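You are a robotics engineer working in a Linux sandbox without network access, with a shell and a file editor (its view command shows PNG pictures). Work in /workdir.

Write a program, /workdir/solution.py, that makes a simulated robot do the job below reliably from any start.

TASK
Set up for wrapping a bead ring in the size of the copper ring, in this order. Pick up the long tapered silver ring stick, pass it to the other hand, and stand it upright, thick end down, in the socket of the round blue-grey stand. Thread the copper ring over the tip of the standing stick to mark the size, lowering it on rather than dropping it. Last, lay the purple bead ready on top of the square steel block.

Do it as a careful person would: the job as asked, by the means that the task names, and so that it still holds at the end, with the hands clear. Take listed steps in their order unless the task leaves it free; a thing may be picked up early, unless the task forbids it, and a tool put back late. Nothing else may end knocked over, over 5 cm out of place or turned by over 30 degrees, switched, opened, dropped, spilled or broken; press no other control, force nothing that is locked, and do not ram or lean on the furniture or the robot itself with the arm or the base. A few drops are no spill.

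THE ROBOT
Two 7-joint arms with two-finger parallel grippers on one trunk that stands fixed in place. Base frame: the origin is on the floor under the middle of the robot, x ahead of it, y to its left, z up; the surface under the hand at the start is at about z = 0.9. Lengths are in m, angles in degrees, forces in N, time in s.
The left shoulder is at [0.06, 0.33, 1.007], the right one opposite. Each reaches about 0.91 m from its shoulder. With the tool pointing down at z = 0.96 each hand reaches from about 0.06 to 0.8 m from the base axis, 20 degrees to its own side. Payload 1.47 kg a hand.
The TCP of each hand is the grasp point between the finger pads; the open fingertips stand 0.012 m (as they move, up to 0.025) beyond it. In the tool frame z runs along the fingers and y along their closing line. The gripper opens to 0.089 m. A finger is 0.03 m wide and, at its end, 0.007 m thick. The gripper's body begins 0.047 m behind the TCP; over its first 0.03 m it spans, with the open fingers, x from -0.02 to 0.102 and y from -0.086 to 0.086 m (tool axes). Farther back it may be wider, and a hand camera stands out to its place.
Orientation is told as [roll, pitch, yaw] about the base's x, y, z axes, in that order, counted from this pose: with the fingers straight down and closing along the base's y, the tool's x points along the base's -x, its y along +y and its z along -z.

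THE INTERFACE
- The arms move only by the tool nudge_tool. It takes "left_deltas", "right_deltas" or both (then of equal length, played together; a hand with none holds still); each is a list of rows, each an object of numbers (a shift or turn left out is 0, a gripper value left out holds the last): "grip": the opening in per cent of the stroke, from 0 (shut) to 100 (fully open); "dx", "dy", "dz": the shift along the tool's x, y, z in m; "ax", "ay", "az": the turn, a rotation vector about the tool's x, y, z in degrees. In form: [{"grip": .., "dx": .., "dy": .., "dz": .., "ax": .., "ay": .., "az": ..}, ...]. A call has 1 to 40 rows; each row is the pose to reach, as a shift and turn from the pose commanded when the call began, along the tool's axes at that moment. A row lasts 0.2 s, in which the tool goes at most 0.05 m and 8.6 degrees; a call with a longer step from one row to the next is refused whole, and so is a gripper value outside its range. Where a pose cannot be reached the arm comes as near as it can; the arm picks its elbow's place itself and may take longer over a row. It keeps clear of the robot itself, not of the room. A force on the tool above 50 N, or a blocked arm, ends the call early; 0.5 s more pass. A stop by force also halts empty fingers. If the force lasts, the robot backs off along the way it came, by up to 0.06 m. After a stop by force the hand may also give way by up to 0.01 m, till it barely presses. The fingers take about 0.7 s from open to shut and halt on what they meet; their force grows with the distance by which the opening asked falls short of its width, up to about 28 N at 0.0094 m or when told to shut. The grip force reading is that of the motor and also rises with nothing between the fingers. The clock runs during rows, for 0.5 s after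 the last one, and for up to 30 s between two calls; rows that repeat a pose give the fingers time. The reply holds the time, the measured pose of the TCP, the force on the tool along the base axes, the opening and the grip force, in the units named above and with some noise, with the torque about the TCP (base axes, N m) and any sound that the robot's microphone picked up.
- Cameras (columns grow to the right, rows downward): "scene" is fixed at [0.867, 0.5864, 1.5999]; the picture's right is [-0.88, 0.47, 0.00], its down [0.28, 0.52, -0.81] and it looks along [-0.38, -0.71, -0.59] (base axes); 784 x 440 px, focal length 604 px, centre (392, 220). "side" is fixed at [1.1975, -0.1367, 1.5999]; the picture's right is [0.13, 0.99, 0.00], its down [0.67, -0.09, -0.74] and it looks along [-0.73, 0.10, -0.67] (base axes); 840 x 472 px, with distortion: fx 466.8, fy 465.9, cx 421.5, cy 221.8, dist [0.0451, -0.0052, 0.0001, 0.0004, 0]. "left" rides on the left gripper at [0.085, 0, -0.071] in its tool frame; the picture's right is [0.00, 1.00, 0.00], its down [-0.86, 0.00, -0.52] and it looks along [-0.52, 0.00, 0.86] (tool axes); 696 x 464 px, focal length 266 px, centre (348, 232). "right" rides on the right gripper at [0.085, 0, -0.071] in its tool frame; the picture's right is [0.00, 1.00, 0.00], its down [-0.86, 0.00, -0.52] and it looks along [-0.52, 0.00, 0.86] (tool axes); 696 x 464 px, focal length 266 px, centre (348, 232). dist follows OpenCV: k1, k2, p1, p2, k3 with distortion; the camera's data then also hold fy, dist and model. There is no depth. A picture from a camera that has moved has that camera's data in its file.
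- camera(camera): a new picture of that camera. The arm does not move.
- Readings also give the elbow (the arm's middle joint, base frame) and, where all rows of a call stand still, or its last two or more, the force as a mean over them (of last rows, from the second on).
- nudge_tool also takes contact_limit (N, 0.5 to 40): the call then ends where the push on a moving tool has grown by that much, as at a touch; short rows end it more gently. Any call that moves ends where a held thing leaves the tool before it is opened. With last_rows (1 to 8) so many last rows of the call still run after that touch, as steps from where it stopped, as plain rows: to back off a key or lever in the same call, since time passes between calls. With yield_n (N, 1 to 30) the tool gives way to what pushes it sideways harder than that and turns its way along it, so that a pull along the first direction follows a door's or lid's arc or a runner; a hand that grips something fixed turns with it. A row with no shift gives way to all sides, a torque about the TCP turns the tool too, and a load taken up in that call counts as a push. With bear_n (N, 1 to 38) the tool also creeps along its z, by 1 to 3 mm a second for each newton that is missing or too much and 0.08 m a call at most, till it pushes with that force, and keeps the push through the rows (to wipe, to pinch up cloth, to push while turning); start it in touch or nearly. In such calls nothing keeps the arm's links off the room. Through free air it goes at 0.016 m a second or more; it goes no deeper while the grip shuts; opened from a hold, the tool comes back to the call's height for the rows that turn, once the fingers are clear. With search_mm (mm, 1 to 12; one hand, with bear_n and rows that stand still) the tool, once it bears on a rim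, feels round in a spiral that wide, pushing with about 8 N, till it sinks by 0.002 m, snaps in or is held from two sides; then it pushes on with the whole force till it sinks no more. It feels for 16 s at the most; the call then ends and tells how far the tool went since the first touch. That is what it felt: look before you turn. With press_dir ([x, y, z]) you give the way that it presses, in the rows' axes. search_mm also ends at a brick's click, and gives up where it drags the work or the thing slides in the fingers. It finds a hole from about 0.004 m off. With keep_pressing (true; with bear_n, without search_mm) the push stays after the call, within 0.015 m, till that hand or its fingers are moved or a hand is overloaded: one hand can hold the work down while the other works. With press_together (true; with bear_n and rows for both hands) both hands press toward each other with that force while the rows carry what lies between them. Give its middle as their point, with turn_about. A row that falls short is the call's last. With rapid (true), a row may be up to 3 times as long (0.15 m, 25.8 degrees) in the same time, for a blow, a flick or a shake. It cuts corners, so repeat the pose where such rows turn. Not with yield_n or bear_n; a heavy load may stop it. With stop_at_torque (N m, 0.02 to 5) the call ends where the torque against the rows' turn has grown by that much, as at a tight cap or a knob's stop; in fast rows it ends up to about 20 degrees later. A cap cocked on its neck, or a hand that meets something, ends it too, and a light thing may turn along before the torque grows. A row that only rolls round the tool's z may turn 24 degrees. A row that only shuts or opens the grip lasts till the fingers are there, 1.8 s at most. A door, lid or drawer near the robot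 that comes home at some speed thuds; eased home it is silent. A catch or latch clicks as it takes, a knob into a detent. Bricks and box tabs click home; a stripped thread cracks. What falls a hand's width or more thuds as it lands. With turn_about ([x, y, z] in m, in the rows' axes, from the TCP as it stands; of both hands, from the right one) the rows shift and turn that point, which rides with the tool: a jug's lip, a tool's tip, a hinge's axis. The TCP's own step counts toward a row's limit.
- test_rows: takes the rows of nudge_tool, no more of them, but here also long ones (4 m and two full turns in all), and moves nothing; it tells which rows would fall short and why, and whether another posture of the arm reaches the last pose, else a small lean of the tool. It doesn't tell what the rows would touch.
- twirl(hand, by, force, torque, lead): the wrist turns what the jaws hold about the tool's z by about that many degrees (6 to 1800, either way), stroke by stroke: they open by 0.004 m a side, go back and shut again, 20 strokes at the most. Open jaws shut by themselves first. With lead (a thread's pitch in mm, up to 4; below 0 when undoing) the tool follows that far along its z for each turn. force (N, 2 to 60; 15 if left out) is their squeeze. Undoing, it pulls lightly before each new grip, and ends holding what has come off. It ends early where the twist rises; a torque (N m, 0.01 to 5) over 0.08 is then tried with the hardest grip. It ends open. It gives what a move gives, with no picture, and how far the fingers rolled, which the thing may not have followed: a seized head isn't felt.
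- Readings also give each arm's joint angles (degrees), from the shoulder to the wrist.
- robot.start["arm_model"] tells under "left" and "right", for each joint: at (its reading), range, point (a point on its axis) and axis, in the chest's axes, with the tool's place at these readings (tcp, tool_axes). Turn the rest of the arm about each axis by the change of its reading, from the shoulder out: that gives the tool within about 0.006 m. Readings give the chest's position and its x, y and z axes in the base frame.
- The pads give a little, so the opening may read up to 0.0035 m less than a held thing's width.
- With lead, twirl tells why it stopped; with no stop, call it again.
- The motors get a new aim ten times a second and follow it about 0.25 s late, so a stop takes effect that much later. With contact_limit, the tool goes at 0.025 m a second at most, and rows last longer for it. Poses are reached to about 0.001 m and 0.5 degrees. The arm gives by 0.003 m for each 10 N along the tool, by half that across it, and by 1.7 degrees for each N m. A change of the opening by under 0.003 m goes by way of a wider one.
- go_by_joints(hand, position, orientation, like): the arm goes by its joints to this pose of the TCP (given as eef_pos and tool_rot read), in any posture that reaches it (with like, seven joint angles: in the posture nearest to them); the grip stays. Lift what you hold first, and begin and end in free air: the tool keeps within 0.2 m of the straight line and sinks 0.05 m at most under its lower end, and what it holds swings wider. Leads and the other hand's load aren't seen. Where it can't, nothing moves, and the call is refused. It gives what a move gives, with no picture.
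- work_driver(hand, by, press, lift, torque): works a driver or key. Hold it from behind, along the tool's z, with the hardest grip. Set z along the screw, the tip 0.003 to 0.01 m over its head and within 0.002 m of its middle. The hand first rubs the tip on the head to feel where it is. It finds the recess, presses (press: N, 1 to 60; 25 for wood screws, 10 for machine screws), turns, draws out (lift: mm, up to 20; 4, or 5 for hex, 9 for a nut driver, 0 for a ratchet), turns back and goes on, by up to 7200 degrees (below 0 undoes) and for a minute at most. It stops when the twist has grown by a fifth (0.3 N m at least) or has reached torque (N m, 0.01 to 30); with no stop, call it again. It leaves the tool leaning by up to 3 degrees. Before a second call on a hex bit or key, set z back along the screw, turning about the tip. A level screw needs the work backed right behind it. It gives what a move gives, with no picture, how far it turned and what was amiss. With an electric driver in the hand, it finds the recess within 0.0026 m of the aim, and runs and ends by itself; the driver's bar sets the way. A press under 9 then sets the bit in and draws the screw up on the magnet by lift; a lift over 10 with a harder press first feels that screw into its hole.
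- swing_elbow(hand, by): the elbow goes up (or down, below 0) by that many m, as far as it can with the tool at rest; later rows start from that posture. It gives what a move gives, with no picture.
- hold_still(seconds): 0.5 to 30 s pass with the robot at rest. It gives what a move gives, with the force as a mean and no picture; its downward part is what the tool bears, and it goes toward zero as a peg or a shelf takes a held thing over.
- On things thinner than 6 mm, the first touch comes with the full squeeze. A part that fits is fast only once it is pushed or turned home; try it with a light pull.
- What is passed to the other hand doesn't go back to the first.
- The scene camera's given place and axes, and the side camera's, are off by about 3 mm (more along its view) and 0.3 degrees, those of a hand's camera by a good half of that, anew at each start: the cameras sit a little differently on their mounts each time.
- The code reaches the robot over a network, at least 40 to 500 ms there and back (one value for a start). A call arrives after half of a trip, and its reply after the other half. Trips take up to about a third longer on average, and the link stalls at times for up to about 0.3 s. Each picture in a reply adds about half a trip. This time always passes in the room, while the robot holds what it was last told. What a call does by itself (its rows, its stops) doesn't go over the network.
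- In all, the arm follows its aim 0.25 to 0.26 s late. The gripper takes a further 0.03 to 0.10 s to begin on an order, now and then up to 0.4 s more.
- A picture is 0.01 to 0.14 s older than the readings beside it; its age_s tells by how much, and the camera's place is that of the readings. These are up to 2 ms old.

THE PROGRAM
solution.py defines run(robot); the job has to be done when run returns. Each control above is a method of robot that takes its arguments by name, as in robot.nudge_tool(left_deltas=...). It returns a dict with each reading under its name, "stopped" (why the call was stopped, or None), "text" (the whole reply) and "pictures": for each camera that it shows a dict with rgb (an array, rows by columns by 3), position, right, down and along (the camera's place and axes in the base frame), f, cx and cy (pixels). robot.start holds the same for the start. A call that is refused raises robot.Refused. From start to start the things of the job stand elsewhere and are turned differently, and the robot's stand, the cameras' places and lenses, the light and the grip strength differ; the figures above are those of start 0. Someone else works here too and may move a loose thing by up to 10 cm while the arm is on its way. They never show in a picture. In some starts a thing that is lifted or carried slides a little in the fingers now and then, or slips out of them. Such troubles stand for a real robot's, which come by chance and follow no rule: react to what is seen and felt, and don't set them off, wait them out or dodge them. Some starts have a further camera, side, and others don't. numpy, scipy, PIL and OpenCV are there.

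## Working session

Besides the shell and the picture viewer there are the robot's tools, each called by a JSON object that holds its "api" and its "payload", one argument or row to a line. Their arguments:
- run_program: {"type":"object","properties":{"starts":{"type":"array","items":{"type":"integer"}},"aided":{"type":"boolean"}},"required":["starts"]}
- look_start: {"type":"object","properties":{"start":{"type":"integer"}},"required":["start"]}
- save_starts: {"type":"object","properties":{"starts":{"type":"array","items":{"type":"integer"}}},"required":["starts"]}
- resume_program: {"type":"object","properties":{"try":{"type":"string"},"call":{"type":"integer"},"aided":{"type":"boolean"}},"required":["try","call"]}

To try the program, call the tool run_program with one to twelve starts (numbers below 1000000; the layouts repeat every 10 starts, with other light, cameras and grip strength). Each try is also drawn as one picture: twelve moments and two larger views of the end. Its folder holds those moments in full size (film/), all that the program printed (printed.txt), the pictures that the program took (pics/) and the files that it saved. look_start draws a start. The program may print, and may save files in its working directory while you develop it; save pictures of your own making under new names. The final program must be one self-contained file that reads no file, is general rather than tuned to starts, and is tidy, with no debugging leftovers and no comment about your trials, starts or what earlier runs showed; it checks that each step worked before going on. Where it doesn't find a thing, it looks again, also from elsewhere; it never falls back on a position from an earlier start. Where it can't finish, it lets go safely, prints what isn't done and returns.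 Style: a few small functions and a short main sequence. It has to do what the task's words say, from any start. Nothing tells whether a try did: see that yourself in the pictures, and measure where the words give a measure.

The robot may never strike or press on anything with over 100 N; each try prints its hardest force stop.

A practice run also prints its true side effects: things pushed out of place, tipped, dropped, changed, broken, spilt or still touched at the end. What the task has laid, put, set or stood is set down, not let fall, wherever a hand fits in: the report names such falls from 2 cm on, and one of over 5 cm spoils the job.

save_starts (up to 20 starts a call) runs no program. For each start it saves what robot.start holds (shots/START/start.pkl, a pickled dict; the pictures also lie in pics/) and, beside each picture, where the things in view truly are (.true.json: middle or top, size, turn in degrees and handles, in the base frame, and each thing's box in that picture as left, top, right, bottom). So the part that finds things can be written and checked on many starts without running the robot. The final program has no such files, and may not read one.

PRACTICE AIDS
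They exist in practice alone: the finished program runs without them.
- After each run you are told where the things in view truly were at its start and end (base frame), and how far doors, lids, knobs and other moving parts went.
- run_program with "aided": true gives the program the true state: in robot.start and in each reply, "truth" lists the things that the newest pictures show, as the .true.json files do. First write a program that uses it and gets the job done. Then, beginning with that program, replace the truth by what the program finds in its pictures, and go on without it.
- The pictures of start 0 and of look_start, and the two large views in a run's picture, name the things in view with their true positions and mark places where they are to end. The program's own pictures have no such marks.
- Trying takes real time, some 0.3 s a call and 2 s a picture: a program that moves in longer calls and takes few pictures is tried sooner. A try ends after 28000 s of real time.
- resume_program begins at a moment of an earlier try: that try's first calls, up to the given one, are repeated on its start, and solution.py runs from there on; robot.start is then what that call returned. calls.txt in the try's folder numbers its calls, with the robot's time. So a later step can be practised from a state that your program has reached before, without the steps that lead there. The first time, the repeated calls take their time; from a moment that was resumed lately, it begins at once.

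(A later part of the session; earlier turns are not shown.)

```bash
cd /workdir/dev; cat p_1top.py p_2arm.py
```

```text
# ---------------------------------------------------------------- things on the table

@dataclass(frozen=True)
class Thing:
    """How a thing looks from above."""
    name: str
    outline: object    # distance from its edge (below 0 inside) at places u, v along and across it
    colour: object     # how like the thing a spot is that is so much lighter, redder and bluer than the table
    radius: float      # of a circle round it
    height: float      # at which the outline is seen
    grain: float       # its finest detail
    turns: range       # the ways it may lie, in degrees
    least: float       # the poorest match that counts


STICK = Thing("ring stick",
              lambda u, v: np.maximum(np.abs(v) - 0.75 * stick_radius(u + STICK_LENGTH / 2), np.abs(u) - STICK_LENGTH / 2),
              lambda light, red, blue: np.minimum(blue / 0.4, 1),
              radius=STICK_LENGTH / 2, height=THICK_R, grain=0.004, turns=range(0, 360, 3), least=0.66)
STAND = Thing("stand",
              lambda u, v: np.hypot(u, v) - STAND_R,
              lambda light, red, blue: np.clip(np.min([blue / 0.6, -red / 0.25, -light / 0.4], 0), 0, 1),
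              radius=STAND_R, height=STAND_FOOT, grain=0.004, turns=range(1), least=0.72)
RING = Thing("copper ring",
             lambda u, v: np.abs(np.hypot(u, v) - RING_R + 0.001) - 0.002,
             lambda light, red, blue: np.clip(red / 0.2, -0.15, 2),
             radius=RING_R, height=RING_HEIGHT / 2, grain=0.0015, turns=range(1), least=0.48)
BEAD = Thing("purple bead",
             lambda u, v: (np.hypot(u / BEAD_LENGTH, v / BEAD_WIDTH) - 0.5) * BEAD_WIDTH,
             lambda light, red, blue: np.clip((blue + np.minimum(red, 0.15) - 0.5) / 0.5, 0, 1),
             radius=BEAD_LENGTH / 2, height=BEAD_HEIGHT / 2, grain=0.002, turns=range(0, 180, 30), least=0.4)
BLOCK = Thing("steel block",
              lambda u, v: np.maximum(np.abs(u), np.abs(v)) - BLOCK_SIDE / 2,
              lambda light, red, blue: np.clip(np.minimum(blue / 0.4, 3 + red / 0.12), 0, 1),
              radius=0.71 * BLOCK_SIDE, height=BLOCK_TOP, grain=0.003, turns=range(0, 90, 10), least=0.78)


def top_view(pictures, centre, reach, step):
    """Points of a level grid, the tint seen there (near, steep views count for more), and whether any picture shows them."""
    x, y = (np.arange(-count, count + 1) * step for count in np.broadcast_to(np.ceil(np.divide(reach, step)), 2))
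    grid = centre + np.dstack(np.meshgrid(x, y, 0.0, indexing="ij"))
    tint, total = 0.0, 1e-9
    for picture in pictures:
        uv, rays = picture.pixels(grid), picture.eye - grid
        weight = picture.sample(picture.free, uv) * (rays[..., 2] / np.sum(rays ** 2, -1)) ** 4
        tint, total = tint + weight[..., None] * picture.sample(picture.tint, uv), total + weight
    return grid, np.float32(tint / total[..., None]), np.float32(total > 0.02)


def matches(thing, pictures, centre, reach, step, turns):
    """Points round the centre, how well the thing's outline fits the colours at each, and its best turn there."""
    margin = 4 * thing.grain
    border = int((thing.radius + margin) / step) + 1
    grid, tint, seen = top_view(pictures, centre + thing.height * UP, np.add(reach, border * step), step)
    like = thing.colour(*np.moveaxis(tint, -1, 0))
    x, y = np.mgrid[-border:border + 1, -border:border + 1] * step
    scores = []
    for c, s, _ in level(np.array(turns, float)):
        distance = thing.outline(c * x + s * y, c * y - s * x)
        window = (np.abs(distance) < margin) / np.sum(np.abs(distance) < margin)
        shape = np.clip(0.5 - distance / thing.grain, 0, 1)
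        total = lambda image, kernel: cv2.matchTemplate(image * seen, np.float32(kernel * window), cv2.TM_CCORR)
        share = np.maximum(total(seen, 1), 0.1)
        a, b, aa, bb, ab = (total(*pair) / share for pair in
                            ((like, 1), (seen, shape), (like ** 2, 1), (seen, shape ** 2), (like, shape)))
        scores.append((ab - a * b) / np.sqrt((np.abs(aa - a * a) + 0.02) * (np.abs(bb - b * b) + 0.001)) * np.minimum(1, share / 0.6))
    return grid[border:-border, border:-border] - thing.height * UP, np.max(scores, 0), np.array(turns)[np.argmax(scores, 0)]


def best_match(thing, pictures, centre, reach):
    """The quality, place and turn of the best match for a thing within reach of a centre."""
    places, scores, turns = matches(thing, pictures, centre, reach, thing.grain, thing.turns)
    found = []
    for _ in range(3):
        best = np.unravel_index(np.argmax(scores), scores.shape)
        scores[np.linalg.norm(places - places[best], axis=-1) < thing.radius + 0.01] = -1
        near = turns[best] + thing.turns.step * np.linspace(-1, 1, 9 if len(thing.turns) > 1 else 1)
        fine_places, fine_scores, fine_turns = matches(thing, pictures, places[best], 3 * thing.grain, thing.grain / 4, near)
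        best = np.unravel_index(np.argmax(fine_scores), fine_scores.shape)
        found.append((fine_scores[best], fine_places[best], fine_turns[best]))
    return max(found, key=lambda match: match[0])


def lying_stick(place, turn):
    """The foot and axis of a stick that lies on its taper with its middle over a place."""
    slope = (THICK_R - TIP_R) / (STICK_LENGTH - BAND_AT)
    return place - STICK_LENGTH / 2 * level(turn) + (THICK_R + slope * BAND_AT) * UP, unit(level(turn) - slope * UP)


def slide_to_band(pictures, place, turn):
    """A lying stick's place, shifted along it until its band and its ends fit the pictures."""
    places = place + np.linspace(-0.1, 0.1, 201)[:, None] * level(turn)
    feet, axis = lying_stick(places, turn)
    return places[np.argmax(sum(stick_score(picture, feet, np.tile(axis, (len(feet), 1)), 1.5) for picture in pictures))]


def clutter_posts(pictures, known):
    """Posts (x, y, radius, top) on whatever else lies on the table; a thing is taken to be as high as it is wide."""
    step = 0.003
    grid, tint, _ = top_view(pictures, WORK_MIDDLE + 0.008 * UP, WORK_REACH, step)
    light, red, blue = np.moveaxis(tint, -1, 0)
    foreign = np.uint8((light < -0.7) | (np.abs(red) > 0.22) | (blue > 0.4))
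    _, labels, stats, _ = cv2.connectedComponentsWithStats(foreign)
    foreign[stats[labels, cv2.CC_STAT_AREA] * step ** 2 > 0.03] = 0    # the floor beyond the table
    for x, y, radius, _ in known:
        foreign[np.hypot(grid[..., 0] - x, grid[..., 1] - y) < radius + 0.012] = 0
    width = cv2.dilate(2 * step * cv2.distanceTransform(foreign, cv2.DIST_L2, 3), np.ones((11, 11))) * foreign
    width = cv2.dilate(width, np.ones((3, 3)))[::4, ::4]
    taken = width > 2.5 * step
    return np.c_[grid[::4, ::4, :2][taken], np.full(taken.sum(), step), TABLE + np.minimum(width[taken], 0.07)]


# ---------------------------------------------------------------- arms

OPENING = {STICK: 0.055, RING: 0.04, BEAD: 0.032}
HELD_WIDTH = {STICK: (0.01, 0.027), RING: (0.0195, 0.025), BEAD: (0.004, 0.017)}

# Spheres (x, y, z, radius) in tool axes round the gripper's body, its box, its camera and the wrist.
HAND_SPHERES = np.array([
    [0, 0.028, -0.075, 0.031], [0, -0.028, -0.075, 0.031], [0, 0.02, -0.112, 0.037], [0, -0.02, -0.112, 0.037],
    [0, 0, -0.15, 0.046], [0, 0, -0.185, 0.054], [0, 0, -0.24, 0.054],
    [-0.04, 0, -0.1, 0.028], [0.06, 0, -0.105, 0.013], [0.088, 0, -0.081, 0.018]])


class Arm:
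    """One arm: its readings, its kinematics, and moves that keep clear of the bench and of the other arm."""

    def __init__(self, bench, side):
        start = bench.robot.start
        model, chest = start["arm_model"][side], np.array(start["chest axes"]).T
        self.bench, self.side = bench, side
        self.outward = 1.0 if side == "left" else -1.0
        self.q0 = np.radians(model["at"])
        self.low, self.high = np.radians(model["range"]).T
        self.points = np.array(model["point"]) @ chest.T + start["chest position"]
        self.axes = unit(np.array(model["axis"]) @ chest.T)
        self.p0 = chest @ model["tcp"] + start["chest position"]
        self.R0 = Rotation.from_matrix(chest @ np.array(model["tool_axes"]).T).as_matrix()
        self.held = None                   # the thing in the fingers
        self.held_pose = None              # its origin and its axis, in tool axes
        self.camera_shift = np.zeros(3)    # true less stated place of the hand camera, in tool axes

    def reading(self, name):
        return np.array(self.bench.readings[f"{self.side}_{name}"])

    p = property(lambda self: self.reading("eef_pos"))
    R = property(lambda self: Rotation.from_euler("xyz", self.reading("tool_rot"), True).as_matrix() @ FINGERS_DOWN)
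    q = property(lambda self: np.radians(self.reading("joint angles")))
    width = property(lambda self: float(self.reading("gripper_width")))
    other = property(lambda self: next(arm for arm in self.bench.arms if arm is not self))

    @property
    def load(self):
        """Spheres round what is held, in tool axes."""
        if self.held is not STICK:
            return np.zeros((0, 4))
        s = np.linspace(0.01, STICK_LENGTH - 0.005, 14)
        return np.c_[self.held_pose[0] + s[:, None] * self.held_pose[1], stick_radius(s) + 0.002]

    def hold(self, thing, origin, axis, centred=False):
        """Note how a thing sits in the fingers; centred puts it midway between them."""
        keep = [1, 0 if centred else 1, 1]
        self.held, self.held_pose = thing, (self.R.T @ (origin - self.p) * keep, unit(self.R.T @ axis * keep))

    def carried(self):
        """The held thing's origin and axis in the base frame."""
        return self.p + self.R @ self.held_pose[0], self.R @ self.held_pose[1]

    def holding_at(self, place, axis=UP, turn=0.0):
        """The tool's place and axes that hold the thing at a place along an axis, turned on by so many degrees."""
        righted = Rotation.from_euler("z", turn, degrees=True) * Rotation.align_vectors([axis], [self.carried()[1]])[0]
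        R = righted.as_matrix() @ self.R
        return place - R @ self.held_pose[0], R

    def forward(self, q):
        """TCP, tool axes, joint points and joint axes for each row of joint angles."""
        R, t, points, axes = np.tile(np.eye(3), (len(q), 1, 1)), np.zeros((len(q), 3)), [], []
        for point, axis, turn in zip(self.points, self.axes, (q - self.q0).T):
            points.append(R @ point + t)
            axes.append(R @ axis)
            K, turn = np.cross(np.eye(3), axis), turn[:, None, None]
            R = R @ (np.eye(3) + np.sin(turn) * K + (1 - np.cos(turn)) * (K @ K))
            t = points[-1] - R @ point
        return R @ self.p0 + t, R @ self.R0, np.stack(points, 1), np.stack(axes, 1)

    def inverse(self, p, R, q, rounds):
        """Joint angles near the rows of q for the poses p, R, and which of them got there."""
        for _ in range(rounds):
            now_p, now_R, points, axes = self.forward(q)
            error = np.hstack([p - now_p, 0.3 * Rotation.from_matrix(R @ now_R.swapaxes(1, 2)).as_rotvec()])
            J = np.concatenate([np.cross(axes, now_p[:, None] - points), 0.3 * axes], 2)
            step = (J @ np.linalg.solve(J.swapaxes(1, 2) @ J + 2e-4 * np.eye(6), error[..., None]))[..., 0]
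            step *= 0.5 / np.maximum(0.5, np.abs(step).max(1, keepdims=True))
            q = np.clip(q + step, self.low + 0.1, self.high - 0.1)
        return q, np.linalg.norm(error, axis=1) < 0.001

    def spheres(self, q, width=None):
        """Centres and radii of spheres round the arm; the first eight are the fingers, the last ones the load."""
        p, R, points, axes = self.forward(q)
        y = (self.width if width is None else width) / 2
        fingers = [[x, s * (y + 0.004), 0.013, 0.011] for x in (-0.007, 0.007) for s in (-1, 1)]
        fingers += [[0, s * (y + dy), z, r] for dy, z, r in ((0.005, -0.015, 0.017), (0.02, -0.048, 0.02)) for s in (-1, 1)]
        hand = np.vstack([fingers, HAND_SPHERES])
        shoulder, elbow, wrist = points[:, 0], points[:, 3], points[:, 4]
        forearm = axes[:, 4] * np.sum((elbow - wrist) * axes[:, 4], 1, keepdims=True)
        links = [shoulder + k * (points[:, 2] - shoulder) for k in (0.35, 0.7)]
        links += [wrist + k * forearm for k in (0.4, 0.6, 0.8, 1.0)]
        links += [centre + s * 0.045 * axes[:, j] for s in (-1, 1)
                  for centre, j in ((elbow, 3), (wrist, 5), (wrist + 0.2 * forearm, 5))]
        in_base = lambda spheres: p[:, None] + spheres[:, :3] @ R.swapaxes(1, 2)
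        return (np.concatenate([in_base(hand), np.stack(links, 1), in_base(self.load)], 1),
                np.r_[hand[:, 3], np.full(len(links), 0.06), self.load[:, 3]])

    def gaps(self, q, width=None, touching=None):
        """Room left round each sphere; fingers and load may meet the table and the thing given as touching."""
        centres, radii = self.spheres(q, width)
        may_touch = np.zeros(len(radii), bool)
        may_touch[:8] = may_touch[len(radii) - len(self.load):] = touching is not None
        gap = np.where(may_touch, 1.0, np.minimum(centres[..., 2] - TABLE, centres[..., 0] + 0.3))
        for thing, posts in self.bench.posts.items():
            aside = np.linalg.norm(centres[..., None, :2] - posts[:, :2], axis=-1) - posts[:, 2]
            to_posts = np.hypot(np.maximum(aside, 0), np.maximum(centres[..., 2:] - posts[:, 3], 0)).min(-1, initial=1)
            gap = np.minimum(gap, np.where(may_touch & (thing is touching), 1.0, to_posts))
        others, other_radii = self.other.spheres(self.other.q[None])
        solid = len(other_radii) - (len(self.other.load) if touching is STICK else 0)
        to_other = np.linalg.norm(centres[..., None, :] - others[0, :solid], axis=-1) - other_radii[:solid]
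        return np.minimum(gap, to_other.min(-1)) - radii

    def plan(self, options, width=None, touching=None):
        """The cheapest option (tool axes, places passed in a line, extra cost): its cost, index and first posture."""
        seeds = max(3, 600 // len(options))
        R, places, cost = (np.repeat(np.array(column, float), seeds, 0) for column in zip(*options))
        q = self.q0 * [1, 0, 0, 1, 0, 0.6, 0] + RNG.normal(size=(len(R), 7)) * [0.5, 0.5, 0.6, 0.4, 1.0, 0.8, 1.7]
        q[::seeds] = self.q
        first, good = self.inverse(places[:, 0], R, q, 30)
        cost += 0.3 * np.linalg.norm((first - self.q) * [1, 1, 1, 1, 0.6, 0.6, 0.4], axis=1)
        alive, q = np.flatnonzero(good), first[good]
        for k in range(places.shape[1]):
            if not len(alive):
                break
            q, good = self.inverse(places[alive, k], R[alive], q, 8)
            gap = self.gaps(q, width, touching)
            cost[alive] += (np.sum(np.maximum(0, 1 - gap / 0.04) ** 2, 1) + self.strain(q)) / places.shape[1]
            good &= gap.min(1) > 0.001
            alive, q = alive[good], q[good]
        if not len(alive):
            return np.inf, None, None
        best = alive[np.argmin(cost[alive])]
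        return cost[best], best // seeds, first[best]

    def strain(self, q):
        """Cost of postures near a joint's limit, stretched out, with a low elbow or a straight wrist."""
        near = lambda value, scale: np.maximum(0, 1 - value / scale) ** 2
        points = self.forward(q)[2]
        return (3 * near(np.minimum(q - self.low, self.high - q), 0.5).sum(1) + 3 * near(np.abs(q[:, 3] - 0.4), 0.6)
                + near(np.abs(q[:, 5]), 0.4) + 2 * near(points[:, 3, 2] - points[:, 0, 2], 0.2)
                + 2 * near(2.6 - np.abs(q[:, [0, 2]]), 1.0).sum(1))

    def route(self, goal):
        """Postures on a clear way to the goal, straight in the joints or by way of one or two others."""
        start = self.q
        needed = np.minimum(0.035, self.gaps(np.array([start, goal])).min(0) - 0.004)

        def clear(a, b):
            steps = np.linspace(a, b, int(np.abs(b - a).max() / 0.06) + 3)
            return all((self.gaps(part) >= needed).all() for part in (steps[::5], steps))

        if clear(start, goal):
            return [start, goal]
        p, R = self.forward(np.array([start, goal]))[:2]
        for spread in (0.03, 0.06, 0.1, 0.15, 0.2):
            raised = [self.inverse(p[k] + spread * (UP + RNG.normal(size=(40, 3))), R[k], np.tile(q, (40, 1)), 15)[0]
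                      for k, q in enumerate((start, goal))]
            between = start + RNG.random((40, 1)) * (goal - start) + 3 * spread * RNG.normal(size=(40, 7))
            between = np.clip(between, self.low + 0.1, self.high - 0.1)
            ways = [[start, via, goal] for via in np.vstack(raised + [between])]
            ways += [[start, a, b, goal] for a, b in zip(*raised)]
            for way in sorted(ways, key=lambda way: np.linalg.norm(np.diff(way, axis=0), axis=1).sum()):
                if all(map(clear, way, way[1:])):
                    return way
        raise Setback(f"the {self.side} arm finds no clear way")

    def stride(self, a, b, halvings=2):
        """Go from one posture to another nearby; where that is refused, in shorter strides or in a straight line."""
        (p,), (R,) = self.forward(b[None])[:2]
        angles = Rotation.from_matrix(R @ FINGERS_DOWN).as_euler("xyz", degrees=True)
        try:
            stopped = self.bench.call("go_by_joints", hand=self.side, position=p.tolist(), orientation=angles.tolist(),
                                      like=np.degrees(b).tolist())["stopped"]
        except self.bench.robot.Refused:
            if halvings:
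                self.stride(a, (a + b) / 2, halvings - 1)
                return self.stride((a + b) / 2, b, halvings - 1)
            stopped = self.line(p, R)
        if stopped:
            raise Setback(f"the {self.side} arm was stopped on its way")

    def travel(self, goal):
        """Go through free air to a posture, in strides short enough for the arm to keep to the route."""
        way = self.route(goal)
        for a, b in zip(way, way[1:]):
            postures = np.linspace(a, b, int(np.abs((b - a) * [1, 1, 1, 1, 0.7, 0.7, 0.4]).max() / 0.7) + 2)
            for pair in zip(postures, postures[1:]):
                self.stride(*pair)

    def go(self, options, width=None, touching=None):
        """Travel to the first place of the best option."""
        _, index, posture = self.plan(options, width, touching)
        if index is None:
            raise Setback(f"the {self.side} arm has no room or reach")
        self.travel(posture)
        return options[index]

    def nudge(self, rows, **limits):
        return self.bench.call("nudge_tool", **{f"{self.side}_deltas": rows}, **limits)["stopped"]

    def follow(self, poses, speed=0.1, **limits):
        """Move the tool in straight lines through these poses; returns why it was stopped, or None."""
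        steps = [np.zeros(6)]
        for p, R in poses:
            goal = np.r_[self.R.T @ (p - self.p), Rotation.from_matrix(self.R.T @ R).as_rotvec(degrees=True)]
            shift, turn = np.linalg.norm((goal - steps[-1]).reshape(2, 3), axis=1)
            count = min(38 // len(poses), int(max(shift / (0.2 * speed), turn / 5)) + 1)
            steps += list(np.linspace(steps[-1], goal, count + 1)[1:])
        rows = [dict(zip(("dx", "dy", "dz", "ax", "ay", "az"), step.tolist())) for step in steps[1:] + steps[-1:] * 2]
        return self.nudge(rows, **limits)

    def line(self, p, R=None, **how):
        return self.follow([(p, self.R if R is None else R)], **how)

    def lower(self, p, force=2.0, beyond=0.005):
        """Go down toward p, slowly at the end, until something is touched; returns how far short of p that was."""
        if not self.line(p + 0.008 * UP, contact_limit=force + 1):
            self.line(p - beyond * UP, speed=0.007, contact_limit=force)
        return self.p[2] - p[2]

    def bearing_down(self, force):
        return {"bear_n": force, "press_dir": (self.R.T @ -UP).tolist()}

    def grip(self, width):
        """Open or shut the fingers to this width."""
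        self.nudge([{"grip": 100 * width / STROKE}] * 3)

    def let_go(self, thing):
        """Open the fingers and, if they are close to anything, draw them up or back to where there is most room."""
        self.held = None
        self.grip(OPENING[thing])
        ends = self.p + 0.07 * unit(np.linspace(UP, -self.R[:, 2], 3))
        gaps = self.gaps(self.inverse(ends, self.R, np.tile(self.q, (3, 1)), 10)[0])
        if self.gaps(self.q[None])[0, :8].min() < 0.03:
            self.line(ends[np.argmin(np.sum(np.exp(-gaps / 0.01), 1))], contact_limit=10)

    def carrying(self, places, tilt=0):
        """Options that take the held thing through these places, turned any way, upright or tilted about the closing line."""
        axis = Rotation.from_rotvec(tilt * self.R[:, 1], degrees=True).apply(UP)
        ways = [[self.holding_at(place, axis, turn) for place in places] for turn in range(0, 360, 15)]
        return [(way[0][1], [p for p, _ in way], abs(tilt) / 5) for way in ways]

    def park(self):
        """Go out of the way, to the arm's own side."""
        aside = np.array([0.2, 0.62 * self.outward, TABLE + 0.35])
        if self.held:
            self.go([option for x, y in product((0.35, 0.5), (0.3, 0.5))
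                     for option in self.carrying([np.array([x, y * self.outward, TABLE + 0.1])])])
        elif np.linalg.norm(self.p - aside) > 0.01:
            self.go([(tool_axes(azimuth, 0), [aside], 0) for azimuth in range(0, 360, 30)])

    def look(self):
        return self.bench.look(self.side)


def views(point, distance, azimuths=range(0, 360, 30), slants=(0, 15)):
    """Options from which a hand camera looks at a point, toward one of the azimuths, slanted from straight down."""
    options = []
    for azimuth, slant in product(azimuths, slants):
        eye = point - distance * (level(azimuth) * np.sin(np.radians(slant)) - UP * np.cos(np.radians(slant)))
        options += [(R, [eye - R @ CAMERA_AT], 0) for R in (tool_axes(azimuth, slant - 20), tool_axes(azimuth + 180, -slant - 20))]
    return options
```

```bash
cd /workdir/dev; cat p_3bench.py
```

```text
# ---------------------------------------------------------------- the bench

class Bench:
    """The robot, and what it knows of the things before it."""

    def __init__(self, robot):
        self.robot, self.readings = robot, dict(robot.start)
        self.arms = [Arm(self, "left"), Arm(self, "right")]
        self.places = {}        # thing: (middle of its underside, turn)
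        self.posts = {}         # thing, or None for all others: rows of x, y, radius, top
        self.receiver = None    # the arm to which the stick was passed
        self.stood = False      # whether the stick has gone into the socket and not been seen elsewhere since
        for arm in self.arms:
            arm.camera_shift = camera_shift(self.picture(arm.side), arm.R, arm.width)

    def call(self, name, **arguments):
        """Work a control, and notice if a thing has left the fingers."""
        reply = getattr(self.robot, name)(**arguments)
        self.readings.update(reply)
        for arm in self.arms:
            thing = arm.held
            if thing and (arm.width < HELD_WIDTH[thing][0] or "left the tool" in str(reply.get("stopped"))):
                arm.let_go(thing)
                raise Setback(f"the {thing.name} slipped out of the fingers")
        return reply

    def picture(self, camera):
        """A camera's newest picture; a hand camera is placed by its arm's reading."""
        data = self.readings["pictures"][camera]
        for arm in self.arms:
            if arm.side == camera:
                right, down, along = CAMERA_AXES @ arm.R.T
                data = dict(data, position=arm.p + arm.R @ (CAMERA_AT + arm.camera_shift), right=right, down=down, along=along)
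        spheres = [arm.spheres(arm.q[None]) for arm in self.arms]
        if self.stood and STAND in self.places:
            heights = np.linspace(STAND_TOP + 0.02, TIP_HEIGHT, 20)
            spheres.append((self.places[STAND][0] + heights[None, :, None] * UP, stick_radius(heights)))
        centres, radii = zip(*spheres)
        return Picture(data, (np.hstack(centres)[0], np.hstack(radii)))

    def look(self, camera):
        self.call("camera", camera=camera)
        return self.picture(camera)

    def watch(self, options):
        """A picture from one of these poses, by the empty hand that gets there more easily."""
        arm = min((arm for arm in self.arms if not arm.held), key=lambda arm: arm.plan(options)[0])
        arm.go(options)
        return arm.look()

    def shows(self, test, options):
        """Whether a picture from one of these poses passes a test; glare can spoil a view, so up to three are taken."""
        for _ in range(3):
            picture = self.watch(options)
            if test(picture):
                return True
            options = [(R, places, cost) for R, places, cost in options if np.linalg.norm(places[0] + R @ CAMERA_AT - picture.eye) > 0.07]
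        return False

    def holder(self, thing):
        return next((arm for arm in self.arms if arm.held is thing), None)

    def note(self, thing, place, turn=0.0):
        """Remember where a thing is, and keep the arms clear of it."""
        self.places[thing] = place, turn
        posts = lambda *tiers: np.array([[*place[:2], radius, place[2] + top] for radius, top in tiers])
        if thing is STICK:
            s = np.linspace(0, STICK_LENGTH, 25)
            points = place + (s[:, None] - STICK_LENGTH / 2) * level(turn)
            self.posts[STICK] = np.c_[points[:, :2], stick_radius(s), TABLE + 2 * stick_radius(s)]
            self.stood = False
        elif thing is STAND:
            stick = [(THICK_R, SEAT_HEIGHT), (RING_BORE_R, TIP_HEIGHT)] if self.stood else []
            self.posts[STAND] = posts((STAND_R, STAND_FOOT), (TUBE_R, STAND_TOP), *stick)
        else:
            self.posts[thing] = posts((thing.radius, BLOCK_TOP if thing is BLOCK else 2 * thing.height))

    def forget(self, thing):
        self.places.pop(thing, None)
        self.posts.pop(thing, None)

    def spot(self, thing, pictures, centre=WORK_MIDDLE, reach=WORK_REACH):
        """Look for a thing in these pictures, and note its place if they show it."""
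        quality, place, turn = best_match(thing, pictures, centre, reach)
        if quality >= thing.least:
            self.note(thing, slide_to_band(pictures, place, turn) if thing is STICK else place, turn)
        return quality >= thing.least

    def overview(self, scatter):
        """Pictures of the whole table, from the fixed cameras and from above, the latter up to scatter off their usual places."""
        self.park()
        pictures = [self.look(camera) for camera in self.robot.start["pictures"] if camera not in ("left", "right")]
        for x, y in product((0.68, 0.33), (0.26, -0.26)):
            point = np.array([x, y * (1 + 4 * scatter), TABLE]) + scatter * level(RNG.uniform(0, 360))
            with suppress(Setback):
                pictures.append(self.watch(views(point, 0.38, (0, 90, 270) if x > 0.5 or scatter else (0,), (0, 10))))
        return pictures

    def survey(self, things):
        """Find these things anew, and the clutter round them; while one is missing, look again from other places."""
        for scatter in (0, 0.05, 0.1):
            pictures = self.overview(scatter)
            things = [thing for thing in things if not self.spot(thing, pictures)]
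            if not scatter:
                self.posts.pop(None, None)
                self.posts[None] = clutter_posts(pictures, [post for posts in self.posts.values() for post in posts])
            if not things:
                return
        for thing in things:
            self.forget(thing)

    def where(self, thing):
        if thing not in self.places:
            raise Setback(f"the {thing.name} is nowhere to be seen")
        return self.places[thing]

    def look_again(self, thing, arm):
        """Look for a thing where it was, first from where the hand is, then from above."""
        before = self.where(thing)[0]
        if not self.spot(thing, [arm.look()], before, 0.12):
            arm.go(views(before, 0.3))
            if not self.spot(thing, [arm.look()], before, 0.15):
                raise Setback(f"the {thing.name} is no longer where it was")

    def park(self):
        for arm in sorted(self.arms, key=lambda arm: bool(arm.held)):
            arm.park()
```

```bash
cd /workdir/dev; cat p_4job.py; cat x_fault.py t_debug.py; cat lg
```

```text
# ---------------------------------------------------------------- picking up and putting down

def grasps(thing, place, turn, at=PICK_AT):
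    """Options for gripping a thing that lies at a place, with the lowest corner of the fingertips on the surface."""
    if thing is STICK:
        place = place + (at - STICK_LENGTH / 2) * level(turn)
        ways = [(turn, -lean, lean / 40) for lean in range(15, 45, 5)] + [(turn, 1, 2), (turn, 15, 4)]
    elif thing is RING:
        ways = [(azimuth, RING_LEAN, 0) for azimuth in range(0, 360, 10)]
    else:
        ways = [(turn + 45 * k, lean, (0, 6, 3, 6)[k % 4] + abs(lean) / 8) for k in range(8) for lean in (1, 15, -15, 30, -30)]
    options = []
    for azimuth, lean, cost in ways:
        R = tool_axes(azimuth, lean)
        corner_to_middle = np.clip(0.6 * thing.height / np.tan(np.radians(2 * lean)), -FINGER_HALF_WIDTH, FINGER_HALF_WIDTH)
        p = place - corner_to_middle * level(azimuth) - R @ [FINGER_HALF_WIDTH * np.sign(lean), 0, FINGERTIP]
        options.append((R, [p + HOVER * UP, p], cost))
    return options


def grasp_cost(arm, thing, place, turn=0.0, touching=None):
    return arm.plan(grasps(thing, place, turn), OPENING[thing], touching or thing)[0]


def hover(arm, thing, options):
    """Go to the start of the best option for a thing's place, until a look from there confirms it; returns the way on."""
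    arm.go(options(*arm.bench.where(thing)), touching=thing)
    for _ in range(4):
        arm.bench.look_again(thing, arm)
        looked_from = arm.p
        places = arm.go(options(*arm.bench.where(thing)), touching=thing)[1]
        if np.linalg.norm(arm.p - looked_from) < 0.025:
            return places
    raise Setback(f"the {thing.name} does not stay in one place")


def shut_on(arm, thing):
    arm.grip(0)
    if not HELD_WIDTH[thing][0] < arm.width < HELD_WIDTH[thing][1]:
        arm.let_go(thing)
        raise Setback(f"the fingers missed the {thing.name}")


def pick(bench, thing, later_cost):
    """Pick a thing up with the arm for which this and what follows cost least; returns that arm."""
    bench.park()
    arm = min(bench.arms, key=lambda arm: grasp_cost(arm, thing, *bench.where(thing)) + min(later_cost(arm), 100))
    arm.grip(OPENING[thing])
    at = BALANCE_AT if arm is bench.receiver else PICK_AT
    above, down = hover(arm, thing, lambda place, turn: grasps(thing, place, turn, at))
    if arm.lower(down) > 0.004:
        arm.line(above)
        raise Setback(f"the fingers met something over the {thing.name}")
    shut_on(arm, thing)
    place, turn = bench.where(thing)
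    arm.hold(thing, *(lying_stick(place, turn) if thing is STICK else (place + thing.height * UP, UP)), centred=True)
    bench.forget(thing)
    arm.line(arm.p + HOVER * UP)
    return arm


def put_down(arm):
    """Lay what an arm holds on a free part of the table."""
    origin, axis = arm.held_pose
    if arm.held is STICK:
        lean = np.degrees(np.arctan2(axis[2], -axis[0]))
        options = [(tool_axes(azimuth, lean), [np.array([x, y, TABLE + FINGERTIP + height]) for height in (0.08, 0.015)], 0)
                   for x, y, azimuth in product((0.45, 0.6), (-0.3, 0, 0.3), range(0, 360, 45))]
    else:
        options = [option for x, y in product((0.45, 0.6), (-0.3, 0, 0.3))
                   for option in arm.carrying([np.array([x, y, TABLE + height]) for height in (0.06, 0.004)])]
    arm.lower(arm.go(options, touching=arm.held)[1][1], beyond=0.03)
    arm.let_go(arm.held)


# ---------------------------------------------------------------- measuring close up

def measure_held(arm, pictures, shifts, tilt):
    """Find how a thing sits in the fingers; it may have slid along and across its axis and tilted between the pads."""
    origin, axis = arm.carried()
    closing = arm.R[:, 1]
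    across = np.cross(closing, axis)
    match, fair, good = (stick_score, 0.5, 0.85) if arm.held is STICK else (ring_score, 0.25, 0.4)
    fits = []
    for doubt in (1, 2, 3):
        spread = [doubt * shifts[0] * axis, doubt * shifts[1] * across, 0.0008 * closing, doubt * tilt * across, 0.012 * closing]
        fits.append(fit_pose(match, pictures, origin, axis, (arm.p - origin) @ axis, spread))
        if fits[-1][2] > good:
            break
    origin, axis, quality = max(fits, key=lambda fit: fit[2])
    if quality < fair:
        raise Setback(f"the {arm.held.name} cannot be made out in the fingers")
    arm.hold(arm.held, origin, axis)


def measure_upright(match, pictures, origin, doubt):
    """The origin and the quality of the best fit for an upright thing that is expected near a place."""
    spread = [0.0005 * UP, doubt * level(0), doubt * level(90), 0.002 * level(0), 0.002 * level(90)]
    return fit_pose(match, pictures, origin, UP, 0, spread)[::2]


def watchers(arm, point, distance, apart, slants):
    """Have the other hand look at a point too, from about so many degrees round; returns the arms that see it."""
    options = [(R, places, abs(abs(by) - apart) / 15) for by in range(-165, 195, 15) if abs(by) >= 45
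               for R, places, _ in views(point, distance, [azimuth_of(arm.R[:, 2]) + by], slants)]
    try:
        arm.other.go(options)
    except Setback:
        return [arm]
    return [arm.other, arm]


# ---------------------------------------------------------------- the three steps

def pass_stick(giver):
    """Hold the stick upright over the table and let the other hand take it lower down."""
    taker, height = giver.other, TABLE + 0.08
    taker.park()
    taker.grip(OPENING[STICK])
    giver.go([option for x, y in product((0.42, 0.5, 0.58), (-0.12, 0, 0.12)) for option in giver.carrying([np.array([x, y, height])])
              if 35 < -giver.outward * azimuth_of(option[0][:, 2]) < 70])

    def takes():
        foot, axis = giver.carried()
        options = []
        for apart, lean in product((80, 90, 100, 115, 130), (50, 55, 60)):
            azimuth = azimuth_of(giver.R[:, 2]) + giver.outward * apart
            R = tool_axes(azimuth, lean)
            p = foot + TAKE_AT * axis - 0.005 * R[:, 2]
            options.append((R, [p - 0.08 * level(azimuth), p], abs(apart - 90) / 20))
        return options

    R = taker.go(takes(), touching=STICK)[0]
    measure_held(giver, [taker.look(), giver.look()], (0.008, 0.003), 0.06)
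    giver.line(*giver.holding_at(np.r_[giver.carried()[0][:2], height]))
    R, (before, at), _ = max(takes(), key=lambda option: np.trace(option[0].T @ R))
    taker.line(before, R)
    if taker.line(at, contact_limit=4):
        taker.line(before)
        raise Setback("the second hand bumped into the stick")
    shut_on(taker, STICK)
    taker.hold(STICK, *giver.carried(), centred=True)
    giver.bench.receiver = taker
    giver.let_go(STICK)


def line_up_stick(arm):
    """Hold the stick upright over the socket, and measure both until they are in line."""
    stand = arm.bench.where(STAND)[0]
    over = (STAND_TOP + 0.03) * UP
    arm.go(arm.carrying([stand + over, stand + STAND_FOOT * UP]), touching=STAND)
    arms = watchers(arm, stand + over, 0.2, 90, (55, 65, 75))
    for _ in range(3):
        pictures = [watcher.look() for watcher in arms]
        place, quality = measure_upright(stand_score, pictures, stand, 0.003)
        if quality < 0.25:
            raise Setback("the stand is no longer where it was")
        stand = np.r_[place[:2], TABLE]
        measure_held(arm, pictures, (0.003, 0.002), 0.04)
        if np.linalg.norm(arm.carried()[0] - stand - over) < 0.006:
            break
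        arm.line(*arm.holding_at(stand + over), contact_limit=4)
    return stand


def sink_stick(arm, stand):
    """Tilt the stick, hook its lower edge into the socket, draw it to the far wall and right it as it sinks; returns how deep."""
    side = level(azimuth_of(arm.R[:, 1] * np.sign(arm.R[:, 1] @ (stand - arm.other.p))))
    rim, tilted = stand + STAND_TOP * UP, unit(UP + 0.18 * side)
    arm.line(*arm.holding_at(rim + 0.025 * UP - 0.004 * side, tilted))
    touched = arm.lower(arm.holding_at(rim - 0.004 * side, tilted)[0], 1.5, beyond=0.012)
    if abs(touched) > 0.009:
        return 0.0
    rim[2] += touched
    arm.follow([arm.holding_at(rim + 0.004 * side, tilted), arm.holding_at(rim + 0.001 * side)], 0.004, **arm.bearing_down(3))
    foot = arm.carried()[0]
    if foot[2] < rim[2] - 0.006:
        wiggle = [unit(UP + 0.03 * level(azimuth)) for azimuth in range(0, 720, 45)] + [UP]
        arm.follow([arm.holding_at(foot, axis) for axis in wiggle], 0.004, **arm.bearing_down(8))
    return rim[2] - arm.carried()[0][2]


def insert_stick(arm):
    bench = arm.bench
    arm.other.park()
    for _ in range(3):
        stand = line_up_stick(arm)
        bench.stood = True
        bench.note(STAND, stand)
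        if sink_stick(arm, stand) > STAND_TOP - STAND_FOOT - 0.005:
            return arm.let_go(STICK)
        arm.line(arm.holding_at(stand + (STAND_TOP + 0.03) * UP)[0], speed=0.05)
        bench.stood = False
        bench.note(STAND, stand)
    raise Setback("the stick does not go into the socket")


def stand_stick(bench):
    def later_cost(arm):
        if bench.receiver:
            return 0 if arm is bench.receiver else 100
        return grasp_cost(arm.other, RING, bench.where(STAND)[0] + 0.1 * UP, touching=STAND)

    arm = bench.holder(STICK) or pick(bench, STICK, later_cost)
    if arm is not bench.receiver:
        pass_stick(arm)
    insert_stick(bench.receiver)


def stick_stands(bench):
    foot = bench.where(STAND)[0] + STAND_FOOT * UP
    return bench.stood and bench.shows(lambda picture: measure_upright(stick_score, [picture], foot, 0.002)[1] > 0.8,
                                       views(foot + STICK_LENGTH / 2 * UP, 0.23, slants=(65, 80)))


def thread_ring(bench):
    stand = bench.where(STAND)[0]
    later_cost = lambda arm: sum(grasp_cost(arm, RING, stand + h * UP, touching=STAND) for h in (SEAT_HEIGHT, TIP_HEIGHT))
    arm = bench.holder(RING) or pick(bench, RING, later_cost)
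    arm.other.park()
    options = arm.carrying([stand + h * UP for h in (TIP_HEIGHT + 0.025, TIP_HEIGHT - 0.06, SEAT_HEIGHT)])
    arm.go([(R, places, 3 * arm.outward * R[1, 2]) for R, places, _ in options], touching=STAND)    # best from its own side
    pictures = [watcher.look() for watcher in watchers(arm, stand + TIP_HEIGHT * UP, 0.17, 145, (50, 60))]
    foot, quality = measure_upright(stick_score, pictures, stand + STAND_FOOT * UP, 0.0015)
    if quality < 0.3:
        raise Setback("the stick is no longer where it was")
    measure_held(arm, pictures, (0.0015, 0.002), 0.1)
    over, R = arm.holding_at(foot + (STICK_LENGTH + RING.height) * UP)
    home = over - (TIP_HEIGHT + RING.height - SEAT_HEIGHT) * UP
    arm.line(over + 0.012 * UP, R)
    if arm.lower(over, beyond=0.008) > -0.006 or not -0.013 < arm.lower(home, beyond=0.015) < 0.012:
        arm.line(over + 0.025 * UP)
        raise Setback("the ring did not go down the stick")
    arm.let_go(RING)


def ring_is_on(bench):
    seat = bench.where(STAND)[0] + SEAT_HEIGHT * UP
    spread = [0.004 * UP, 0.001 * level(0), 0.001 * level(90), 0.02 * level(0), 0.02 * level(90)]
    return bench.shows(lambda picture: fit_pose(ring_score, [picture], seat, UP, 0, spread)[2] > 0.25,
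                       views(seat, 0.2, slants=(65, 80)))


def lay_bead(bench):
    def layings(place, _):
        places = [place + (BLOCK_TOP + BEAD.height + height) * UP for height in (0.04, 0)]
        return [option for tilt in (0, 12, -12, 25, -25) for option in arm.carrying(places, tilt)]

    later_cost = lambda arm: grasp_cost(arm, BEAD, bench.where(BLOCK)[0] + BLOCK_TOP * UP, touching=BLOCK)
    arm = bench.holder(BEAD) or pick(bench, BEAD, later_cost)
    arm.other.park()
    above, down = hover(arm, BLOCK, layings)
    if not -0.006 < arm.lower(down, beyond=0.008) < 0.014:
        arm.line(above)
        raise Setback("the bead did not come down on the block")
    arm.let_go(BEAD)


def bead_is_on(bench):
    top = bench.where(BLOCK)[0] + BLOCK_TOP * UP

    def on_top(picture):
        quality, place, _ = best_match(BEAD, [picture], top, BLOCK_SIDE / 2)
        return quality > BEAD.least and np.linalg.norm(place - top) < BLOCK_SIDE / 2 - BEAD.radius

    return bench.shows(on_top, views(top, 0.18, slants=(0, 15, 30)))


# ---------------------------------------------------------------- the job

STEPS = (("pass the stick to the other hand and stand it in the socket", STICK, STAND, stand_stick, stick_stands),
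         ("thread the copper ring on the stick", RING, STAND, thread_ring, ring_is_on),
         ("lay the purple bead on the block", BEAD, BLOCK, lay_bead, bead_is_on))


def carry_out(bench, thing, goal, step, is_done):
    """Try a step until a look shows it done; before each new try, find the thing and its goal anew."""
    setbacks = (Setback, bench.robot.Refused)
    for attempt in range(TRIES):
        try:
            if attempt:
                bench.survey([goal] if bench.holder(thing) else [goal, thing])
            step(bench)
        except setbacks as setback:
            print(f"Setback: {setback}.")
        with suppress(*setbacks):
            if not bench.holder(thing) and is_done(bench):
                return True
    return False


def clear_hands(bench):
    for arm in bench.arms:
        for _ in range(3):
            with suppress(Setback, bench.robot.Refused):
                if arm.held:
                    put_down(arm)
                arm.park()


def run(robot):
    bench = Bench(robot)
    with suppress(Setback, robot.Refused):
        bench.survey([STICK, STAND, RING, BEAD, BLOCK])
    for done, (_, *step) in enumerate(STEPS):
        if not carry_out(bench, *step):
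            print("Not done:", "; ".join(name for name, *_ in STEPS[done:]))
            break
    clear_hands(bench)

# dev-only fault injection, chosen by layout
LAY={0:((.737,-.086),(.35,.08),(.362,.162),(.206,-.213),(.586,-.002)),1:((.787,-.236),(.4,-.07),(.454,.058),(.417,-.375),(.711,-.11)),2:((.737,-.086),(.35,.08),(.289,.252),(.272,-.245),(.534,-.078)),3:((.787,.264),(.4,.43),(.477,.375),(.439,.223),(.612,.072)),4:((.787,-.136),(.4,.03),(.29,.192),(.486,.036),(.52,-.04)),5:((.737,-.086),(.35,.08),(.305,.24),(.202,-.151),(.619,.124)),6:((.737,-.086),(.35,.08),(.4,.234),(.263,.05),(.496,-.239)),7:((.787,-.236),(.4,-.07),(.259,-.099),(.369,-.165),(.581,-.174)),8:((.737,-.086),(.35,.08),(.378,.192),(.212,-.161),(.493,-.223)),9:((.787,-.236),(.4,-.07),(.41,.218),(.442,-.434),(.504,-.067))}
FAULTS={0:['stale'],1:['stale'],2:['stale'],3:['stale'],4:['giver:1'],5:['giver:3'],6:['taker:1'],7:['taker:2','bead:1'],8:['ring:1','bead:2'],9:['ring:3']}
_F=dict(f=None,count={})
_survey=Bench.survey
def _fsurvey(self,things):
    _survey(self,things)
    if _F['f'] is None:
        k=min(LAY,key=lambda k:np.linalg.norm(np.array(LAY[k][2])-self.places[RING][0][:2])); _F['f']=list(FAULTS[k]); print('FAULTS',k,_F['f'])
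        _S.setdefault('sb',[]).append(str(_F['f']))
        if 'stale' in _F['f']:
            rng=np.random.default_rng(int(self.readings['time']*10))
            for t in (STICK,STAND,RING,BEAD,BLOCK):
                p,turn=self.places[t]; d=rng.uniform(.06,.1)*level(rng.uniform(100,260) if t is STICK else rng.uniform(0,360)); self.note(t,p+d,turn+rng.uniform(-20,20)); print('STALE',t.name,d)
Bench.survey=_fsurvey
_stride=Arm.stride
def _fstride(self,a,b,halvings=2):
    if self.held and _F['f']:
        kind={STICK:'taker' if self is self.bench.receiver else 'giver',RING:'ring',BEAD:'bead'}[self.held]
        n=_F['count'][kind]=_F['count'].get(kind,0)+1
        if f'{kind}:{n}' in _F['f']:
            print('FAULT drop',kind,self.p); rows=[{'grip':100*(self.width+.008)/STROKE}]*4+[{'grip':0}]*4
            self.nudge(rows)
    return _stride(self,a,b,halvings)
Arm.stride=_fstride


# ================= debugging wrapper (dev only)
import pickle, time, sys, traceback, contextlib
np.set_printoptions(precision=4,suppress=True,linewidth=170)
_S=dict(n=0,truth={})
def _tr(name):
    t=_S['truth'].get(name); return t and (t['centre'],t['yaw'],t['tilt'])
_call=Bench.call
def _dcall(self,name,**kw):
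    _S['b']=self
    real=self.robot
    class Spy:
        Refused=real.Refused; start=real.start
        def __getattr__(s,k):
            def f(**kw):
                try: r=getattr(real,k)(**kw)
                except real.Refused as e: print('  REFUSED',k,{a:np.round(b,3).tolist() if isinstance(b,list) and not isinstance(b[0],dict) else b for a,b in kw.items()},e); raise
                _S['n']+=1
                for t in r.get('truth',[]):
                    if 'centre' in t: _S['truth'][t['name']]=t
                if k=='camera': print(f"  {_S['n']} camera",kw['camera'])
                for side in ('left','right'):
                    if side+'_deltas' in kw or kw.get('hand')==side:
                        print(f"  {_S['n']} {k[:5]} {side[0]} t{r['time']}",r[side+'_eef_pos'],r[side+'_tool_rot'],'F',r.get(side+'_mean force',r[side+'_force']),'w',r[side+'_gripper_width'],'q',np.round(r[side+'_joint angles']).astype(int),(r['stopped'] or '')[:200], [l[:100] for l in r['text'].split('\n') if l and not l.startswith(('stopped','left_','right_','chest','time','left joints','right joints'))] or '')
                return r
            return f
    self.robot=Spy()
    try: return _call(self,name,**kw)
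    finally: self.robot=real
Bench.call=_dcall
_pic=Bench.picture
def _dpic(self,camera):
    p=_pic(self,camera); p.tag=f"s{_S['n']:03d}_{camera}.pkl"
    sp=[arm.spheres(arm.q[None]) for arm in self.arms]
    d=dict(self.readings['pictures'][camera],position=p.eye,right=p.axes[0],down=p.axes[1],along=p.axes[2])
    pickle.dump((d,(np.vstack([c[0] for c,r in sp]),np.hstack([r for c,r in sp]))),open(p.tag,'wb')); return p
Bench.picture=_dpic
def _rec(kind,**d): _S.setdefault('rec',[]).append(dict(d,kind=kind,n=_S['n'],truth=dict(_S['truth']))); pickle.dump(_S['rec'],open('rec.pkl','wb'))
_fit=fit_pose
def fit_pose(match,pictures,origin,axis,pivot,spread):
    out=_fit(match,pictures,origin,axis,pivot,spread)
    who=sys._getframe(1).f_code.co_name
    if who=='<lambda>': who='ring_is_on'
    if who.startswith('measure'): who=sys._getframe(2).f_code.co_name.replace('<lambda>','stick_stands')+'.'+who[8:]
    _rec('fit',match=match.__name__,who=who,pics=[p.tag for p in pictures],origin=origin,axis=axis,pivot=pivot,spread=np.array(spread),out=out)
    print('FIT',who,match.__name__,'q %.2f'%out[2],'origin',out[0],'d',((out[0]-origin)*1e3).round(1),'axis',out[1].round(3),'was',axis.round(3),'mid',out[0]+.145*out[1] if match is stick_score else '',_tr({stick_score:'ring stick',ring_score:'copper ring',stand_score:'ring stick stand'}[match]) or ''); return out
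_bm=best_match
def best_match(thing,pictures,centre,reach):
    out=_bm(thing,pictures,centre,reach); _rec('match',thing=thing.name,pics=[p.tag for p in pictures],centre=centre,reach=reach,out=out); print('MATCH',thing.name,'q %.2f'%out[0],out[1],out[2],len(pictures)); return out
_sl=slide_to_band
def slide_to_band(*a):
    out=_sl(*a); print('SLIDE',out); return out
_plan=Arm.plan
def _dplan(self,*a,**k):
    t=time.process_time(); out=_plan(self,*a,**k); print('  plan',self.side,sys._getframe(1).f_code.co_name,sys._getframe(2).f_code.co_name,'cost %.1f'%out[0],'%.1fs'%(time.process_time()-t)); return out
Arm.plan=_dplan
def _sb(self,msg): Exception.__init__(self,msg); print('SETBACK',msg); _S.setdefault('sb',[]).append(f"{_S['n']}:{msg}")
Setback.__init__=_sb
_run=run
def run(robot):
    with contextlib.redirect_stdout(open('log.txt','w',buffering=1)):
        try: _run(robot)
        except Exception: traceback.print_exc(file=sys.stdout); _S.setdefault('sb',[]).append('CRASH')
    print(_S.get('sb','ok'))
#!/bin/sh
# lg run from to : compact log between call numbers
python3 - "$@" <<'P'
import sys,re,glob
f=glob.glob(f'/workdir/runs/{sys.argv[1]}/log.txt')[0]; a,b=int(sys.argv[2]),int(sys.argv[3]); n=0; full=len(sys.argv)>4
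for l in open(f):
    m=re.match(r'  (\d+) ',l)
    if m: n=int(m[1])
    if a<=n<=b and (full or not re.search(r'go_by|camera|  plan',l)):
        l=l.rstrip().replace('the force on the tool changed by as much as was asked','TOUCH'); l=re.sub(r'; the comm.*','',l); l=re.sub(r' +',' ',l)
        if not full: l=re.sub(r' q \[[^\]]*\]','',l)
        print(l[:260])
P
```

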